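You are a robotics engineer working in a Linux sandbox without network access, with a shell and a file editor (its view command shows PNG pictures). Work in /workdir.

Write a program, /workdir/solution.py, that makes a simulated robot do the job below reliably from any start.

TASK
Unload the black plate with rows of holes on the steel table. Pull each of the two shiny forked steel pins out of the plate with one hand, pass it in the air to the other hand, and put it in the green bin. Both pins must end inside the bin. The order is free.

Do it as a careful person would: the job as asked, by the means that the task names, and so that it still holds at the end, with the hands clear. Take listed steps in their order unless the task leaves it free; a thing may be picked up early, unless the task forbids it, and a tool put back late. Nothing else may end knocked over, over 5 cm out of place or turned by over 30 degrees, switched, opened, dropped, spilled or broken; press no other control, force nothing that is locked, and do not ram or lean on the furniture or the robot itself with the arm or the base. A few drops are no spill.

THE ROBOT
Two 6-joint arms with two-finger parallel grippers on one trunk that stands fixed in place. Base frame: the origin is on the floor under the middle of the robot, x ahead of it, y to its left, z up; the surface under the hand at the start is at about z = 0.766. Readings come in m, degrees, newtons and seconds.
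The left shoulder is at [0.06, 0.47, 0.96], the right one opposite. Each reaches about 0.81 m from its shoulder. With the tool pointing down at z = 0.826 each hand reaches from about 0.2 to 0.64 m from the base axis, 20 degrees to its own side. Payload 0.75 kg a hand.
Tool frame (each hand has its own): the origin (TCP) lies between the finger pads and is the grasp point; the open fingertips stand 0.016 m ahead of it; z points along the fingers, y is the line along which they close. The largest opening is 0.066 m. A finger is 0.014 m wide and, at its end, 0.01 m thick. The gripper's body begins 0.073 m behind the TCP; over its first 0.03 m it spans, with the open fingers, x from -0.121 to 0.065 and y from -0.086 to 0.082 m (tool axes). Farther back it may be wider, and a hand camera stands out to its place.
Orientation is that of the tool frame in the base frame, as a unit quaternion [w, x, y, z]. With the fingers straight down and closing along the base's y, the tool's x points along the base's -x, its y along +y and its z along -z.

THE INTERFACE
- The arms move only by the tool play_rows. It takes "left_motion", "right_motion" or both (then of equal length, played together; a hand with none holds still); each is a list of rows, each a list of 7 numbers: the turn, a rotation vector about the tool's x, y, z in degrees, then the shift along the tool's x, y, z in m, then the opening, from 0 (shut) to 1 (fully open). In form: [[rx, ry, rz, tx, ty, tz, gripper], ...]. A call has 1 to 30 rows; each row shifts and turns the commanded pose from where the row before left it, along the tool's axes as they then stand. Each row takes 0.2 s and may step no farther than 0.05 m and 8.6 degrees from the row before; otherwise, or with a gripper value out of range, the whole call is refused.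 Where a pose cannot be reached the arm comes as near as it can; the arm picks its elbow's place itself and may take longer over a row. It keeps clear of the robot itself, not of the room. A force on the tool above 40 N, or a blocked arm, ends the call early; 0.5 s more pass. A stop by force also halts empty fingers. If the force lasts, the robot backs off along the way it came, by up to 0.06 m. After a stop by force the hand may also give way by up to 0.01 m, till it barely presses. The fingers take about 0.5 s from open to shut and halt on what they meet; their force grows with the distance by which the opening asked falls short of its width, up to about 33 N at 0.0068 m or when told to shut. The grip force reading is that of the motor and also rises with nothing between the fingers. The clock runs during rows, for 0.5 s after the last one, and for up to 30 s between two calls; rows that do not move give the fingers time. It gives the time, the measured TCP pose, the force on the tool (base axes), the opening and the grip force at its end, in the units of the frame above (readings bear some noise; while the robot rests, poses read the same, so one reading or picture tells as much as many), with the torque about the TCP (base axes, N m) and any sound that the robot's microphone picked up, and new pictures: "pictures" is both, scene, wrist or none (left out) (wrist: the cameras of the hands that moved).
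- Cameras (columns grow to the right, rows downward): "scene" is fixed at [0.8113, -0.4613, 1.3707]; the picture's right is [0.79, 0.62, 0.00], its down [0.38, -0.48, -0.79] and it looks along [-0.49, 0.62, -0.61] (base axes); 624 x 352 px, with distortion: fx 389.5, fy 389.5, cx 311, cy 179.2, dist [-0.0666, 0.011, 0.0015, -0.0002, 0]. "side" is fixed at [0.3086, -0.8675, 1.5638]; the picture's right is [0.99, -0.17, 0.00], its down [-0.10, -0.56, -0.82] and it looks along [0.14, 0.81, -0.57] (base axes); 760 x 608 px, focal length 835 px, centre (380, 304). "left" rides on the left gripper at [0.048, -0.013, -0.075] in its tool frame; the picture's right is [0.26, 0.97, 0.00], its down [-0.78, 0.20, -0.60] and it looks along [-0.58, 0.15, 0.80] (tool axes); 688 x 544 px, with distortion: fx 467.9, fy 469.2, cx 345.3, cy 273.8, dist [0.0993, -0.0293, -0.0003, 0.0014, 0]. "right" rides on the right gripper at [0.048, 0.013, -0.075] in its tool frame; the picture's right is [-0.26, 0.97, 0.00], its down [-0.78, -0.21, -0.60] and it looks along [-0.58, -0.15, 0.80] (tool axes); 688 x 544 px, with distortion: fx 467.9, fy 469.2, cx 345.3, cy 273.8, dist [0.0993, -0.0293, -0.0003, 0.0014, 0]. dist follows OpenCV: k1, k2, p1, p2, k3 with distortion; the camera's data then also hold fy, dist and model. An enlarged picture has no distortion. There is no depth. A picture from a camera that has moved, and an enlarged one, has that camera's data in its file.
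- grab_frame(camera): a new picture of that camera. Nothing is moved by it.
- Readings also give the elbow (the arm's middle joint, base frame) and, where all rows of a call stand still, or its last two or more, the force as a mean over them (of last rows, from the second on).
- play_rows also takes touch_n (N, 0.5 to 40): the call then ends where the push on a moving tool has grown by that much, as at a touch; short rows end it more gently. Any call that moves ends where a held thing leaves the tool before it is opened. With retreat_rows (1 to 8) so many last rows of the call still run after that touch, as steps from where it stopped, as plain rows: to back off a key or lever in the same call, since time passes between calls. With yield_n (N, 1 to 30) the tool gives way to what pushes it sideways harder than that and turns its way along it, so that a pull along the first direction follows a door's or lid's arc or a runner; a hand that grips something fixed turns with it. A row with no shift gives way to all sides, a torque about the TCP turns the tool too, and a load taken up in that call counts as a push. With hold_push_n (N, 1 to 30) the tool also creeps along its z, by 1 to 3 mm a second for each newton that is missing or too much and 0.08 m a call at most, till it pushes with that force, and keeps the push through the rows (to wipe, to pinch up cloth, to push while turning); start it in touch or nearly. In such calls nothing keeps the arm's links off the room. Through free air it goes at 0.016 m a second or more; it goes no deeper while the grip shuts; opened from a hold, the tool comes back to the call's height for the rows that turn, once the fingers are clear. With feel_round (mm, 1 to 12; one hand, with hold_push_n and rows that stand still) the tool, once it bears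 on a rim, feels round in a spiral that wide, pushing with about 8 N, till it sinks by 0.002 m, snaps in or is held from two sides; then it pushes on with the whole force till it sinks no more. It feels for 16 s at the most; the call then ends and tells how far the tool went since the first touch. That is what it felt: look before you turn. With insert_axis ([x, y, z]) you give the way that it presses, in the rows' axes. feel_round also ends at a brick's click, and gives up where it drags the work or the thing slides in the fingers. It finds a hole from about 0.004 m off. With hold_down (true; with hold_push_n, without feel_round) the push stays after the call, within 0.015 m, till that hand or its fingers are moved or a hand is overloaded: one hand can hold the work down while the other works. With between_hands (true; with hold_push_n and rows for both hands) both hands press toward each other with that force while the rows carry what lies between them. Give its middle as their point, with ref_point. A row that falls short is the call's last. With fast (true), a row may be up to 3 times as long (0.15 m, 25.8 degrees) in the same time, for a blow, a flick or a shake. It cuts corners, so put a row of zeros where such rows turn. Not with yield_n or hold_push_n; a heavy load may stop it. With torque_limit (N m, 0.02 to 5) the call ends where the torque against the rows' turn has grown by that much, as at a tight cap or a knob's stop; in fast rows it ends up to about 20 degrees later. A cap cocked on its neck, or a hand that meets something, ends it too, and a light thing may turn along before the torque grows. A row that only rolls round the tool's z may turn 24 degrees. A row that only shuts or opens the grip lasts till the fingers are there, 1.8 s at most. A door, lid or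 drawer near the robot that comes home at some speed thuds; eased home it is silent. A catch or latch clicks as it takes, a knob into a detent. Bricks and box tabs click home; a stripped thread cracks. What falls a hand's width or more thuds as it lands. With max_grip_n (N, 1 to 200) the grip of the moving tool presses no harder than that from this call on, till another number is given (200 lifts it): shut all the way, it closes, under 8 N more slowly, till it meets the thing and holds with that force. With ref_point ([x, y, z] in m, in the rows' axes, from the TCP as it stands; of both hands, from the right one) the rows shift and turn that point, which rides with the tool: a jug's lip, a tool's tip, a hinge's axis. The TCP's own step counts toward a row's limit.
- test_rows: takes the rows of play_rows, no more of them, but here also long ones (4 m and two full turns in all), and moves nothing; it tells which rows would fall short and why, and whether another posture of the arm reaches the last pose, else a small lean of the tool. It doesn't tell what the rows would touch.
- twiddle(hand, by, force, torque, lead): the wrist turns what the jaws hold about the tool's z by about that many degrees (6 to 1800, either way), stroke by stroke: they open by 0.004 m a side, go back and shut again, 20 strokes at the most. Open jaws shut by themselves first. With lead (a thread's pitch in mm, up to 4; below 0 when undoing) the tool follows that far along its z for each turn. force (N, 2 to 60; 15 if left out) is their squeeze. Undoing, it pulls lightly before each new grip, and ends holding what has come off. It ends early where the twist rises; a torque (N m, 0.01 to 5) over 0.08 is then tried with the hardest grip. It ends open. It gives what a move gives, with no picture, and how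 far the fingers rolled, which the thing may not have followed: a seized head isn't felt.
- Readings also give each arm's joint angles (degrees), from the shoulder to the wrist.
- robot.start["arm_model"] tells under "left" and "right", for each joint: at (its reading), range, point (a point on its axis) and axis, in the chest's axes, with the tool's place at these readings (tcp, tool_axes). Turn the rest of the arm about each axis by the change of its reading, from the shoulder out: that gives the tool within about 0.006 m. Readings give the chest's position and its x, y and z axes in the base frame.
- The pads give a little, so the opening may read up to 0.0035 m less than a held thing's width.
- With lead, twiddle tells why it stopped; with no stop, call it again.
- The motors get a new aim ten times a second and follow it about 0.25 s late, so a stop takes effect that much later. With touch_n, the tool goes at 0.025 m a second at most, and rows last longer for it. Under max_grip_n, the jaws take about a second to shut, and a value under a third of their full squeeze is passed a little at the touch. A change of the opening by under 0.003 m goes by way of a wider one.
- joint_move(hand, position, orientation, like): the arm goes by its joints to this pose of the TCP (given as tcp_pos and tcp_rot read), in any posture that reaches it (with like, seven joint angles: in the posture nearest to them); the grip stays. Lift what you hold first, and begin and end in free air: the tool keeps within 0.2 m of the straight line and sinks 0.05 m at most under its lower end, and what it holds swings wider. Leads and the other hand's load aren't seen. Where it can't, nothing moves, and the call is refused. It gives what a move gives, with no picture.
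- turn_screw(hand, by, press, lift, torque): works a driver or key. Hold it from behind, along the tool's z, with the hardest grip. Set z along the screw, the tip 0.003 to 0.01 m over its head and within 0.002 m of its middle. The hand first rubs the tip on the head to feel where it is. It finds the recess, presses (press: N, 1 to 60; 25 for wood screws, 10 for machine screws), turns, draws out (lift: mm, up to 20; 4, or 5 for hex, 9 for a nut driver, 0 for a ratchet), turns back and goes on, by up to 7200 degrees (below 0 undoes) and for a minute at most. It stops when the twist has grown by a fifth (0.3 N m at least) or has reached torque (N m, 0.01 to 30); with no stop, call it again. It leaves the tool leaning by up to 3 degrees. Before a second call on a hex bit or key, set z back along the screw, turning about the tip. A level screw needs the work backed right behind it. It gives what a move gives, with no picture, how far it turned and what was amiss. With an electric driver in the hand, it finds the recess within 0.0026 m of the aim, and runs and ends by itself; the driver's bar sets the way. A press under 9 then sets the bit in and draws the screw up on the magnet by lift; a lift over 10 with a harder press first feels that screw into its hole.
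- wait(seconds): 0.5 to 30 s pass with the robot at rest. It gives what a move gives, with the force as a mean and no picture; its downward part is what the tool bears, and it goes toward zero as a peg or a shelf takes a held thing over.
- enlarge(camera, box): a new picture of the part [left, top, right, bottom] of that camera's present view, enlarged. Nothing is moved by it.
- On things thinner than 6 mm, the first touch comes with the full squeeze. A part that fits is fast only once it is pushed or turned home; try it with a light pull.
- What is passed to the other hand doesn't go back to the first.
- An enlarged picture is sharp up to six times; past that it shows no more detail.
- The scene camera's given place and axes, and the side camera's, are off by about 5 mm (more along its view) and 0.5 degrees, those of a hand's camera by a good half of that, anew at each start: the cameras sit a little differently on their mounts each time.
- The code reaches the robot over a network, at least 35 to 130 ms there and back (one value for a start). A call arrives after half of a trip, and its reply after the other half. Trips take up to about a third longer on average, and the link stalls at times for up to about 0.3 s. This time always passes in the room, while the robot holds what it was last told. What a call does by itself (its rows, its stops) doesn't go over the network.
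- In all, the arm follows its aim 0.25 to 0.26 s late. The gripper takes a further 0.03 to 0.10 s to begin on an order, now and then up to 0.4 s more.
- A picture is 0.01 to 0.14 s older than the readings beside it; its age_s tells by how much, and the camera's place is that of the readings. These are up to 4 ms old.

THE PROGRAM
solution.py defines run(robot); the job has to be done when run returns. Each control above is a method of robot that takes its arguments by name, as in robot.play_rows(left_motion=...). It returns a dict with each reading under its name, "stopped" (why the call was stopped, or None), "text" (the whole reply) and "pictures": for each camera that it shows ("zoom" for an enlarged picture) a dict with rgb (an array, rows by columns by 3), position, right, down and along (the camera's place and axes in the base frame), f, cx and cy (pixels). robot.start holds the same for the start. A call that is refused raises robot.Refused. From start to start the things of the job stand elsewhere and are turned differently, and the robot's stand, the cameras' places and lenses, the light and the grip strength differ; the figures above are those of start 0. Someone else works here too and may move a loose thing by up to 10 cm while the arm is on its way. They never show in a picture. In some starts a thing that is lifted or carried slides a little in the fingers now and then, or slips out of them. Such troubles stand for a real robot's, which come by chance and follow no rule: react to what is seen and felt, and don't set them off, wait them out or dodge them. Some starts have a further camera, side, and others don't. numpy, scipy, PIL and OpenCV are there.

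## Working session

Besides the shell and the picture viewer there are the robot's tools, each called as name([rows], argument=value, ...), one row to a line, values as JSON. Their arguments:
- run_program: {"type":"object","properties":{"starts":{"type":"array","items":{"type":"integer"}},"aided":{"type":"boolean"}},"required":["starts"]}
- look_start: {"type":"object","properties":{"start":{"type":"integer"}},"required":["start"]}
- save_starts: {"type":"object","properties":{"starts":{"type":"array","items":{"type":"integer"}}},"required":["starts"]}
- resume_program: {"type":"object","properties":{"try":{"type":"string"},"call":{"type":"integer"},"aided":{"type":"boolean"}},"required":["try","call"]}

Start 0 reads:
clock: 0.0
left_tcp_pos: [0.3696, 0.1955, 0.9961]
left_tcp_rot: [-0.004, 0.002, 1.0, 0.004]
left_wrist_force: [-0.4, 0.6, 0.6]
left_moment: [-0.02, 0.0, 0.01]
left_finger_gap: 0.0659
left_grasp_force: 0.0
left_joint angles: [41.5, 11.8, 0.0, 87.0, 0.1, 81.9, 41.3]
left_elbow: [0.1506, 0.3909, 1.2397]
right_tcp_pos: [0.3362, -0.1109, 0.9957]
right_tcp_rot: [-0.003, 0.0, 1.0, -0.005]
right_wrist_force: [-0.3, 0.6, -0.2]
right_moment: [-0.03, -0.01, 0.01]
right_finger_gap: 0.0658
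right_grasp_force: 0.1
right_joint angles: [52.5, 19.6, 0.0, 75.6, 0.0, 85.5, 52.4]
right_elbow: [0.1539, -0.3474, 1.2206]
chest position: [0.0, -0.0, 0.96]
chest axes: [[1.0, -0.0002, 0.0], [0.0002, 1.0, 0.0], [0.0, 0.0, 1.0]]
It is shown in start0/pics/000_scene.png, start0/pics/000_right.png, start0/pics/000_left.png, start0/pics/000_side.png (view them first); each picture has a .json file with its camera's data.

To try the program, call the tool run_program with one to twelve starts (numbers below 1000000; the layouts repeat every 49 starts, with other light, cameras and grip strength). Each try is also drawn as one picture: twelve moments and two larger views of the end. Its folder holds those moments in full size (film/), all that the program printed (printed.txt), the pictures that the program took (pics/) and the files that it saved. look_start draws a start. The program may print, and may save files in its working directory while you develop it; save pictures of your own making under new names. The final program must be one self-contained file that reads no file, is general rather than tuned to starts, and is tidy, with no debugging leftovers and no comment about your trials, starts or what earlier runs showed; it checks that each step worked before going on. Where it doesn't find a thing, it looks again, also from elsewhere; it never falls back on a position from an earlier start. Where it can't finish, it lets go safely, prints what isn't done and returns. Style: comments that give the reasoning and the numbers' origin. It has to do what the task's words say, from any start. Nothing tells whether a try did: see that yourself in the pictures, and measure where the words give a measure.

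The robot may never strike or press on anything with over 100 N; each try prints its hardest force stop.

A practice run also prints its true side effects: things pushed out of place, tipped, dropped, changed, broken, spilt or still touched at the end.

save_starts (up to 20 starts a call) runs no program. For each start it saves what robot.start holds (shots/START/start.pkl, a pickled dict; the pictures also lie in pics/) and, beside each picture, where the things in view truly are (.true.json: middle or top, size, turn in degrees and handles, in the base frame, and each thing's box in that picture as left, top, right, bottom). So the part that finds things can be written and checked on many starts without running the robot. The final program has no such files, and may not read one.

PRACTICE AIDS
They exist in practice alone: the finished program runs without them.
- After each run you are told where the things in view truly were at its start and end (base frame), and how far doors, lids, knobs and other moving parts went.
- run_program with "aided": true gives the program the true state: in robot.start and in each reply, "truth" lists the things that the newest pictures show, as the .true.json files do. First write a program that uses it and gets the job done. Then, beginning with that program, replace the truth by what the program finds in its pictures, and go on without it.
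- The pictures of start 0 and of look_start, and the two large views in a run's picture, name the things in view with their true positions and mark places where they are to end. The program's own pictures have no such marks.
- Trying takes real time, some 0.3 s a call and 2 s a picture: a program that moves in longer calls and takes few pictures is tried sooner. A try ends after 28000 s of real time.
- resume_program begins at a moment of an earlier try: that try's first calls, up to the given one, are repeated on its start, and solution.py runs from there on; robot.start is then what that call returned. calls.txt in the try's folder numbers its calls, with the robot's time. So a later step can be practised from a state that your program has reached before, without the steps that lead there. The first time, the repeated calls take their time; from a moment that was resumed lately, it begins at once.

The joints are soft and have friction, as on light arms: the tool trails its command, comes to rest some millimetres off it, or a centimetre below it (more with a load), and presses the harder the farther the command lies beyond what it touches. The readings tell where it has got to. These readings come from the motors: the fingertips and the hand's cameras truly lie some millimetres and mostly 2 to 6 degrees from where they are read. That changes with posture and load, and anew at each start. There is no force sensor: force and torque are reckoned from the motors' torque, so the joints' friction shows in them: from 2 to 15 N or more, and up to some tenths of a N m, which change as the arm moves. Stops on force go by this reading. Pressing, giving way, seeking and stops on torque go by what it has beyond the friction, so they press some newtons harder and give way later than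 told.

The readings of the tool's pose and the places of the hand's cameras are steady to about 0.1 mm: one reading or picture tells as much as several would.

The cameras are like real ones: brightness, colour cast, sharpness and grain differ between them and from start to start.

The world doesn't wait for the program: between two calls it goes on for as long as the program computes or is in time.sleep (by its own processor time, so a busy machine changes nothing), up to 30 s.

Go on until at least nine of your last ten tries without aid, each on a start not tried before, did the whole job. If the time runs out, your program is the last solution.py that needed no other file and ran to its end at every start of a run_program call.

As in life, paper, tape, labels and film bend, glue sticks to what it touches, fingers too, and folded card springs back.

```bash
cd /workdir; ls -laR . | head -60; cat start0/pics/*.json; nproc; free -g; python3 -V; python3 -c "import cv2, scipy, numpy; print(cv2.__version__, scipy.__version__, numpy.__version__)"
```

```text
.:
total 16
drwxr-xr-x  4 agent agent 4096 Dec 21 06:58 .
drwxr-xr-x 22 root  root  4096 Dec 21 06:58 ..
drwxr-xr-x  2 agent agent 4096 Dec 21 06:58 pics
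drwxr-xr-x  3 agent agent 4096 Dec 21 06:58 start0

./pics:
total 8
drwxr-xr-x 2 agent agent 4096 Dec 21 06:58 .
drwxr-xr-x 4 agent agent 4096 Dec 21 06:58 ..

./start0:
total 12
drwxr-xr-x 3 agent agent 4096 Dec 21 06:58 .
drwxr-xr-x 4 agent agent 4096 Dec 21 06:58 ..
drwxr-xr-x 2 agent agent 4096 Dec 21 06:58 pics

./start0/pics:
total 1764
drwxr-xr-x 2 agent agent   4096 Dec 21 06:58 .
drwxr-xr-x 3 agent agent   4096 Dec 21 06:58 ..
-rw-r--r-- 1 agent agent    277 Jan  1  1970 000_left.json
-rw-r--r-- 1 agent agent 430094 Jan  1  1970 000_left.png
-rw-r--r-- 1 agent agent    279 Jan  1  1970 000_right.json
-rw-r--r-- 1 agent agent 388471 Jan  1  1970 000_right.png
-rw-r--r-- 1 agent agent    273 Jan  1  1970 000_scene.json
-rw-r--r-- 1 agent agent 325215 Jan  1  1970 000_scene.png
-rw-r--r-- 1 agent agent    198 Jan  1  1970 000_side.json
-rw-r--r-- 1 agent agent 627345 Jan  1  1970 000_side.png
{"position": [0.3219, 0.1829, 1.0698], "right": [-0.2532, 0.9673, 0.0098], "down": [0.7822, 0.1987, 0.5905], "along": [0.5693, 0.1573, -0.8069], "f": 467.9, "cx": 345.3, "cy": 273.8, "fy": 469.2, "dist": [0.0993, -0.0293, -0.0003, 0.0014, 0], "model": "radial", "age_s": 0.025}{"position": [0.2887, -0.0977, 1.0704], "right": [0.2549, 0.9669, -0.0114], "down": [0.7801, -0.1988, 0.5932], "along": [0.5713, -0.1601, -0.805], "f": 467.9, "cx": 345.3, "cy": 273.8, "fy": 469.2, "dist": [0.0993, -0.0293, -0.0003, 0.0014, 0], "model": "radial", "age_s": 0.047}{"position": [0.8113, -0.4613, 1.3707], "right": [0.788, 0.6157, 0.0], "down": [0.377, -0.4825, -0.7906], "along": [-0.4867, 0.623, -0.6124], "f": 389.5, "cx": 311.0, "cy": 179.2, "fy": 389.5, "dist": [-0.0666, 0.011, 0.0015, -0.0002, 0], "model": "radial", "age_s": 0.047}{"position": [0.3086, -0.8675, 1.5638], "right": [0.9859, -0.1674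, 0.0], "down": [-0.0952, -0.5609, -0.8224], "along": [0.1376, 0.8108, -0.569], "f": 835.2, "cx": 380.0, "cy": 304.0, "age_s": 0.101}2
               total        used        free      shared  buff/cache   available
Mem:               3           0           3           0           0           3
Swap:              0           0           0
Python 3.13.15
4.12.0 1.16.1 2.3.5
```

View /workdir/start0/pics/000_scene.png

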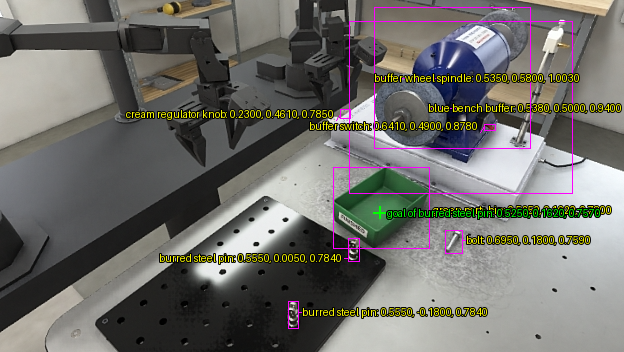

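View /workdir/start0/pics/000_right.png

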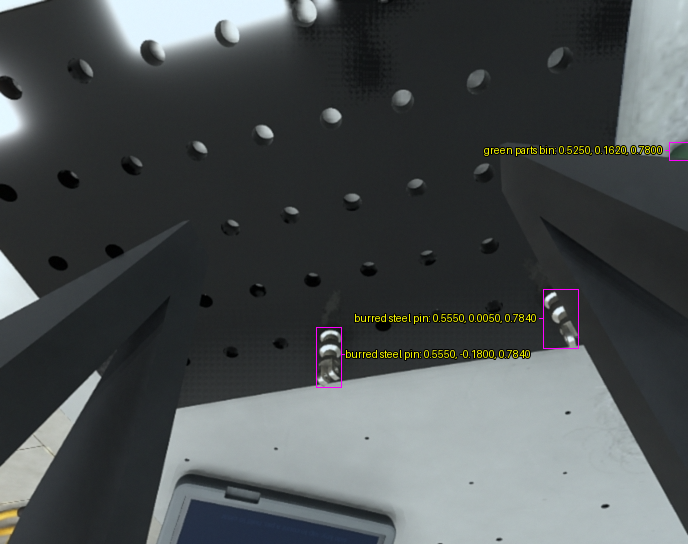

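View /workdir/start0/pics/000_left.png

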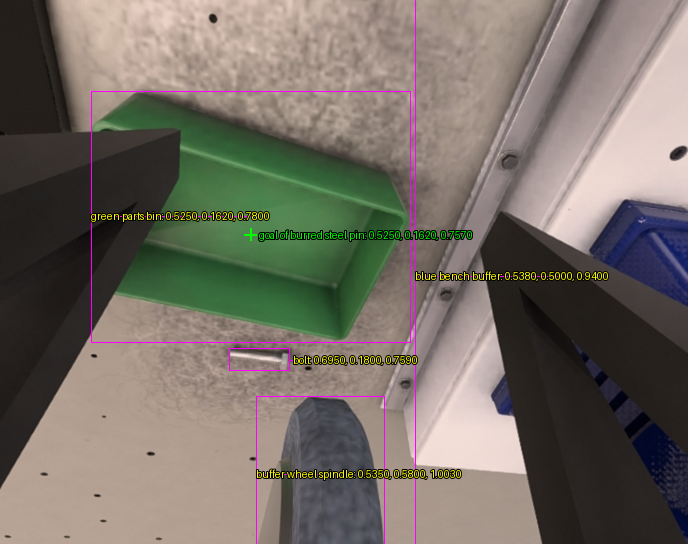

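View /workdir/start0/pics/000_side.png

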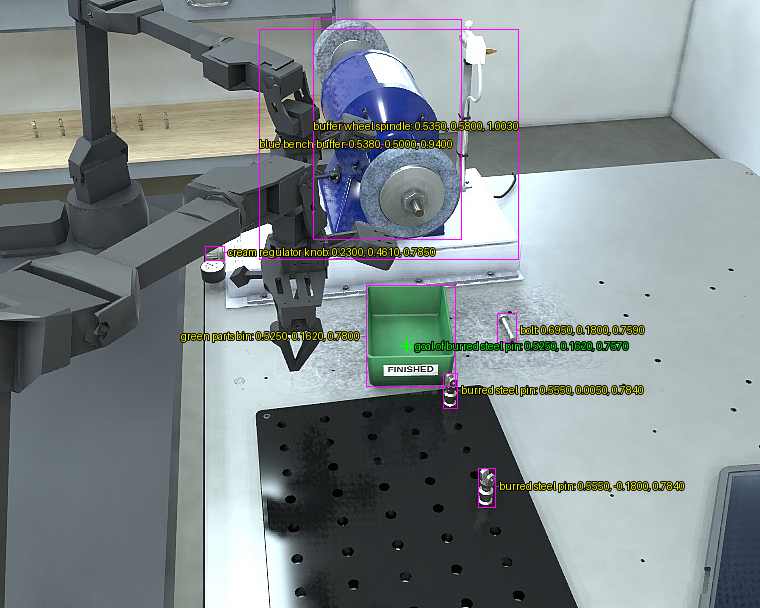

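save_starts(starts=[0,1,2,3,4,5,6,7,8,9,10,11,12,13,14,15,16,17,18,19])

```text
shots/0: start.pkl, pics/000_scene.true.json, pics/000_right.true.json, pics/000_left.true.json, pics/000_side.true.json
shots/1: start.pkl, pics/000_scene.true.json, pics/000_right.true.json, pics/000_left.true.json, pics/000_side.true.json
shots/2: start.pkl, pics/000_scene.true.json, pics/000_right.true.json, pics/000_left.true.json, pics/000_side.true.json
shots/3: start.pkl, pics/000_scene.true.json, pics/000_right.true.json, pics/000_left.true.json, pics/000_side.true.json
shots/4: start.pkl, pics/000_scene.true.json, pics/000_right.true.json, pics/000_left.true.json, pics/000_side.true.json
shots/5: start.pkl, pics/000_scene.true.json, pics/000_right.true.json, pics/000_left.true.json, pics/000_side.true.json
shots/6: start.pkl, pics/000_scene.true.json, pics/000_right.true.json, pics/000_left.true.json, pics/000_side.true.json
shots/7: start.pkl, pics/000_scene.true.json, pics/000_right.true.json, pics/000_left.true.json, pics/000_side.true.json
shots/8: start.pkl, pics/000_scene.true.json, pics/000_right.true.json, pics/000_left.true.json, pics/000_side.true.json
shots/9: start.pkl, pics/000_scene.true.json, pics/000_right.true.json, pics/000_left.true.json, pics/000_side.true.json
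shots/10: start.pkl, pics/000_scene.true.json, pics/000_right.true.json, pics/000_left.true.json, pics/000_side.true.json
shots/11: start.pkl, pics/000_scene.true.json, pics/000_right.true.json, pics/000_left.true.json, pics/000_side.true.json
shots/12: start.pkl, pics/000_scene.true.json, pics/000_right.true.json, pics/000_left.true.json, pics/000_side.true.json
shots/13: start.pkl, pics/000_scene.true.json, pics/000_right.true.json, pics/000_left.true.json, pics/000_side.true.json
shots/14: start.pkl, pics/000_scene.true.json, pics/000_right.true.json, pics/000_left.true.json, pics/000_side.true.json
shots/15: start.pkl, pics/000_scene.true.json, pics/000_right.true.json, pics/000_left.true.json, pics/000_side.true.json
shots/16: start.pkl, pics/000_scene.true.json, pics/000_right.true.json, pics/000_left.true.json, pics/000_side.true.json
shots/17: start.pkl, pics/000_scene.true.json, pics/000_right.true.json, pics/000_left.true.json, pics/000_side.true.json
shots/18: start.pkl, pics/000_scene.true.json, pics/000_right.true.json, pics/000_left.true.json, pics/000_side.true.json
shots/19: start.pkl, pics/000_scene.true.json, pics/000_right.true.json, pics/000_left.true.json, pics/000_side.true.json
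```

save_starts(starts=[20,21,22,23,24,25,26,27,28,29,30,31,32,33,34,35,36,37,38,39])

```text
shots/20: start.pkl, pics/000_scene.true.json, pics/000_right.true.json, pics/000_left.true.json, pics/000_side.true.json
shots/21: start.pkl, pics/000_scene.true.json, pics/000_right.true.json, pics/000_left.true.json, pics/000_side.true.json
shots/22: start.pkl, pics/000_scene.true.json, pics/000_right.true.json, pics/000_left.true.json, pics/000_side.true.json
shots/23: start.pkl, pics/000_scene.true.json, pics/000_right.true.json, pics/000_left.true.json, pics/000_side.true.json
shots/24: start.pkl, pics/000_scene.true.json, pics/000_right.true.json, pics/000_left.true.json, pics/000_side.true.json
shots/25: start.pkl, pics/000_scene.true.json, pics/000_right.true.json, pics/000_left.true.json, pics/000_side.true.json
shots/26: start.pkl, pics/000_scene.true.json, pics/000_right.true.json, pics/000_left.true.json, pics/000_side.true.json
shots/27: start.pkl, pics/000_scene.true.json, pics/000_right.true.json, pics/000_left.true.json, pics/000_side.true.json
shots/28: start.pkl, pics/000_scene.true.json, pics/000_right.true.json, pics/000_left.true.json, pics/000_side.true.json
shots/29: start.pkl, pics/000_scene.true.json, pics/000_right.true.json, pics/000_left.true.json, pics/000_side.true.json
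shots/30: start.pkl, pics/000_scene.true.json, pics/000_right.true.json, pics/000_left.true.json, pics/000_side.true.json
shots/31: start.pkl, pics/000_scene.true.json, pics/000_right.true.json, pics/000_left.true.json, pics/000_side.true.json
shots/32: start.pkl, pics/000_scene.true.json, pics/000_right.true.json, pics/000_left.true.json, pics/000_side.true.json
shots/33: start.pkl, pics/000_scene.true.json, pics/000_right.true.json, pics/000_left.true.json, pics/000_side.true.json
shots/34: start.pkl, pics/000_scene.true.json, pics/000_right.true.json, pics/000_left.true.json, pics/000_side.true.json
shots/35: start.pkl, pics/000_scene.true.json, pics/000_right.true.json, pics/000_left.true.json, pics/000_side.true.json
shots/36: start.pkl, pics/000_scene.true.json, pics/000_right.true.json, pics/000_left.true.json, pics/000_side.true.json
shots/37: start.pkl, pics/000_scene.true.json, pics/000_right.true.json, pics/000_left.true.json, pics/000_side.true.json
shots/38: start.pkl, pics/000_scene.true.json, pics/000_right.true.json, pics/000_left.true.json, pics/000_side.true.json
shots/39: start.pkl, pics/000_scene.true.json, pics/000_right.true.json, pics/000_left.true.json, pics/000_side.true.json
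```

save_starts(starts=[40,41,42,43,44,45,46,47,48])

```text
shots/40: start.pkl, pics/000_scene.true.json, pics/000_right.true.json, pics/000_left.true.json, pics/000_side.true.json
shots/41: start.pkl, pics/000_scene.true.json, pics/000_right.true.json, pics/000_left.true.json, pics/000_side.true.json
shots/42: start.pkl, pics/000_scene.true.json, pics/000_right.true.json, pics/000_left.true.json, pics/000_side.true.json
shots/43: start.pkl, pics/000_scene.true.json, pics/000_right.true.json, pics/000_left.true.json, pics/000_side.true.json
shots/44: start.pkl, pics/000_scene.true.json, pics/000_right.true.json, pics/000_left.true.json, pics/000_side.true.json
shots/45: start.pkl, pics/000_scene.true.json, pics/000_right.true.json, pics/000_left.true.json, pics/000_side.true.json
shots/46: start.pkl, pics/000_scene.true.json, pics/000_right.true.json, pics/000_left.true.json, pics/000_side.true.json
shots/47: start.pkl, pics/000_scene.true.json, pics/000_right.true.json, pics/000_left.true.json, pics/000_side.true.json
shots/48: start.pkl, pics/000_scene.true.json, pics/000_right.true.json, pics/000_left.true.json, pics/000_side.true.json
```

```bash
cd /workdir; ls shots/0 shots/0/pics; cat shots/0/pics/000_scene.true.json; echo; python3 -c "
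import pickle
d=pickle.load(open('shots/0/start.pkl','rb'))
for k,v in d.items():
    if k=='pictures':
        for c,p in v.items(): print(c,{a:(b if a!='rgb' else b.shape) for a,b in p.items()})
    else: print(k,':',v)
"
```

```text
shots/0:
pics
start.pkl

shots/0/pics:
000_left.json
000_left.png
000_left.true.json
000_right.json
000_right.png
000_right.true.json
000_scene.json
000_scene.png
000_scene.true.json
000_side.json
000_side.png
000_side.true.json
{"time_s": 0.0, "things": [{"name": "burred steel pin", "centre": [0.555, 0.005, 0.784], "size": [0.018, 0.018, 0.068], "yaw": -80.0, "tilt": 0, "foot_top_z": [0.75, 0.818], "box": [348, 238, 359, 261]}, {"name": "green parts bin", "centre": [0.525, 0.162, 0.78], "size": [0.13, 0.19, 0.06], "yaw": -9.0, "tilt": 0, "foot_top_z": [0.75, 0.81], "box": [333, 167, 429, 248]}, {"name": "burred steel pin", "centre": [0.555, -0.18, 0.784], "size": [0.018, 0.018, 0.068], "yaw": -65.0, "tilt": 0, "foot_top_z": [0.75, 0.818], "box": [288, 301, 298, 328]}, {"name": "blue bench buffer", "centre": [0.538, 0.5, 0.94], "moves": "slides", "axis": [-1.0, 0.0, 0.0], "now": 0.0, "shut_open": [0.0, 0.018], "box": [349, 21, 572, 193]}, {"name": "cream regulator knob", "centre": [0.23, 0.461, 0.785], "handles": [[0.224, 0.461, 0.785]], "moves": "turns", "axis": [1.0, 0.0, 0.0], "pivot": [0.25, 0.461, 0.785], "now": 135.0, "shut_open": [0.0, 270.0], "box": [340, 109, 350, 118]}, {"name": "bolt", "centre": [0.695, 0.18, 0.759], "size": [0.058, 0.02, 0.017], "yaw": -90.0, "tilt": 0, "foot_top_z": [0.75, 0.767], "box": [445, 230, 462, 253]}, {"name": "buffer switch", "centre": [0.641, 0.49, 0.878], "handles": [[0.645, 0.489, 0.878]], "moves": "turns", "axis": [0.0, 0.0, 1.0], "pivot": [0.625, 0.497, 0.878], "now": 0.0, "shut_open": [0.0, 45.0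], "box": [484, 124, 495, 130]}, {"name": "buffer wheel spindle", "centre": [0.535, 0.58, 1.003], "handles": [[0.535, 0.812, 1.071]], "moves": "turns", "axis": [0.0, 1.0, 0.0], "pivot": [0.535, 0.502, 1.003], "now": -0.0, "shut_open": [0.0, 360.0], "box": [374, 7, 530, 148]}]}
stopped : None
text : clock: 0.0
left_tcp_pos: [0.3696, 0.1955, 0.9961]
left_tcp_rot: [-0.004, 0.002, 1.0, 0.004]
left_wrist_force: [-0.4, 0.6, 0.6]
left_moment: [-0.02, 0.0, 0.01]
left_finger_gap: 0.0659
left_grasp_force: 0.0
left_joint angles: [41.5, 11.8, 0.0, 87.0, 0.1, 81.9, 41.3]
left_elbow: [0.1506, 0.3909, 1.2397]
right_tcp_pos: [0.3362, -0.1109, 0.9957]
right_tcp_rot: [-0.003, 0.0, 1.0, -0.005]
right_wrist_force: [-0.3, 0.6, -0.2]
right_moment: [-0.03, -0.01, 0.01]
right_finger_gap: 0.0658
right_grasp_force: 0.1
right_joint angles: [52.5, 19.6, 0.0, 75.6, 0.0, 85.5, 52.4]
right_elbow: [0.1539, -0.3474, 1.2206]
chest position: [0.0, -0.0, 0.96]
chest axes: [[1.0, -0.0002, 0.0], [0.0002, 1.0, 0.0], [0.0, 0.0, 1.0]]
clock : 0.0
left_tcp_pos : [0.3696, 0.1955, 0.9961]
left_tcp_rot : [-0.004, 0.002, 1.0, 0.004]
left_wrist_force : [-0.4, 0.6, 0.6]
left_moment : [-0.02, 0.0, 0.01]
left_finger_gap : 0.0659
left_grasp_force : 0.0
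left_joint angles : [41.5, 11.8, 0.0, 87.0, 0.1, 81.9, 41.3]
left_elbow : [0.1506, 0.3909, 1.2397]
right_tcp_pos : [0.3362, -0.1109, 0.9957]
right_tcp_rot : [-0.003, 0.0, 1.0, -0.005]
right_wrist_force : [-0.3, 0.6, -0.2]
right_moment : [-0.03, -0.01, 0.01]
right_finger_gap : 0.0658
right_grasp_force : 0.1
right_joint angles : [52.5, 19.6, 0.0, 75.6, 0.0, 85.5, 52.4]
right_elbow : [0.1539, -0.3474, 1.2206]
chest position : [0.0, -0.0, 0.96]
chest axes : [[1.0, -0.0002, 0.0], [0.0002, 1.0, 0.0], [0.0, 0.0, 1.0]]
scene {'position': array([ 0.8113, -0.4613,  1.3707]), 'right': array([0.788 , 0.6157, 0.    ]), 'down': array([ 0.377 , -0.4825, -0.7906]), 'along': array([-0.4867,  0.623 , -0.6124]), 'f': 389.5, 'cx': 311.0, 'cy': 179.2, 'fy': 389.5, 'dist': array([-0.0666,  0.011 ,  0.0015, -0.0002,  0.    ]), 'model': 'radial', 'age_s': 0.047, 'rgb': (352, 624, 3)}
right {'position': array([ 0.2887, -0.0977,  1.0704]), 'right': array([ 0.2549,  0.9669, -0.0114]), 'down': array([ 0.7801, -0.1988,  0.5932]), 'along': array([ 0.5713, -0.1601, -0.805 ]), 'f': 467.9, 'cx': 345.3, 'cy': 273.8, 'fy': 469.2, 'dist': array([ 0.0993, -0.0293, -0.0003,  0.0014,  0.    ]), 'model': 'radial', 'age_s': 0.047, 'rgb': (544, 688, 3)}
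left {'position': array([0.3219, 0.1829, 1.0698]), 'right': array([-0.2532,  0.9673,  0.0098]), 'down': array([0.7822, 0.1987, 0.5905]), 'along': array([ 0.5693,  0.1573, -0.8069]), 'f': 467.9, 'cx': 345.3, 'cy': 273.8, 'fy': 469.2, 'dist': array([ 0.0993, -0.0293, -0.0003,  0.0014,  0.    ]), 'model': 'radial', 'age_s': 0.025, 'rgb': (544, 688, 3)}
side {'position': array([ 0.3086, -0.8675,  1.5638]), 'right': array([ 0.9859, -0.1674,  0.    ]), 'down': array([-0.0952, -0.5609, -0.8224]), 'along': array([ 0.1376,  0.8108, -0.569 ]), 'f': 835.2, 'cx': 380.0, 'cy': 304.0, 'age_s': 0.101, 'rgb': (608, 760, 3)}
arm_model : {'left': {'at': [41.53, 11.81, 0.0, 86.96, 0.06, 81.93, 41.26], 'range': [[-175.0, 175.0], [-104.0, 70.0], [0.0, 0.0], [2.0, 178.0], [-175.0, 175.0], [-105.0, 126.0], [-175.0, 175.0]], 'point': [[0.06, 0.47, -0.048], [0.06, 0.47, 0.0], [0.06, 0.47, 0.0], [0.1496, 0.3906, 0.2815], [0.2976, 0.2596, 0.2509], [0.3716, 0.1941, 0.2357], [0.3705, 0.1948, 0.1309]], 'axis': [[0.0, 0.0, -1.0], [0.663, 0.7486, 0.0], [0.0, 0.0, 0.0], [0.663, 0.7486, 0.0], [-0.7398, 0.6553, 0.1526], [0.6629, 0.7487, -0.001], [0.01, -0.0075, 0.9999]], 'slides': [False, False, False, False, False, False, False], 'tcp': [0.3696, 0.1955, 0.0359], 'tool_axes': [[-1.0, 0.0037, 0.0092], [0.0038, 1.0, 0.0074], [-0.0092, 0.0075, -0.9999]]}, 'right': {'at': [52.46, 19.59, 0.0, 75.64, -0.02, 85.45, 52.4], 'range': [[-175.0, 175.0], [-104.0, 70.0], [0.0, 0.0], [2.0, 178.0], [-175.0, 175.0], [-105.0, 126.0], [-175.0, 175.0]], 'point': [[0.06, -0.47, -0.0481], [0.06, -0.47, 0.0], [0.06, -0.47, 0.0], [0.1555, -0.3458, 0.2627], [0.2768, -0.1879, 0.2444], [0.3375, -0.1089, 0.2353], [0.3368, -0.1099, 0.1306]], 'axis': [[0.0, 0.0, 1.0], [-0.7929, 0.6094, 0.0], [0.0, 0.0, 0.0], [-0.7929, 0.6094, 0.0], [0.6068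, 0.7896, -0.0912], [-0.7929, 0.6093, -0.0003], [-0.0071, -0.0096, -0.9999]], 'slides': [False, False, False, False, False, False, False], 'tcp': [0.3362, -0.1108, 0.0356], 'tool_axes': [[-1.0, -0.0001, 0.0063], [-0.0002, 1.0, -0.0096], [-0.0063, -0.0096, -0.9999]]}}
```

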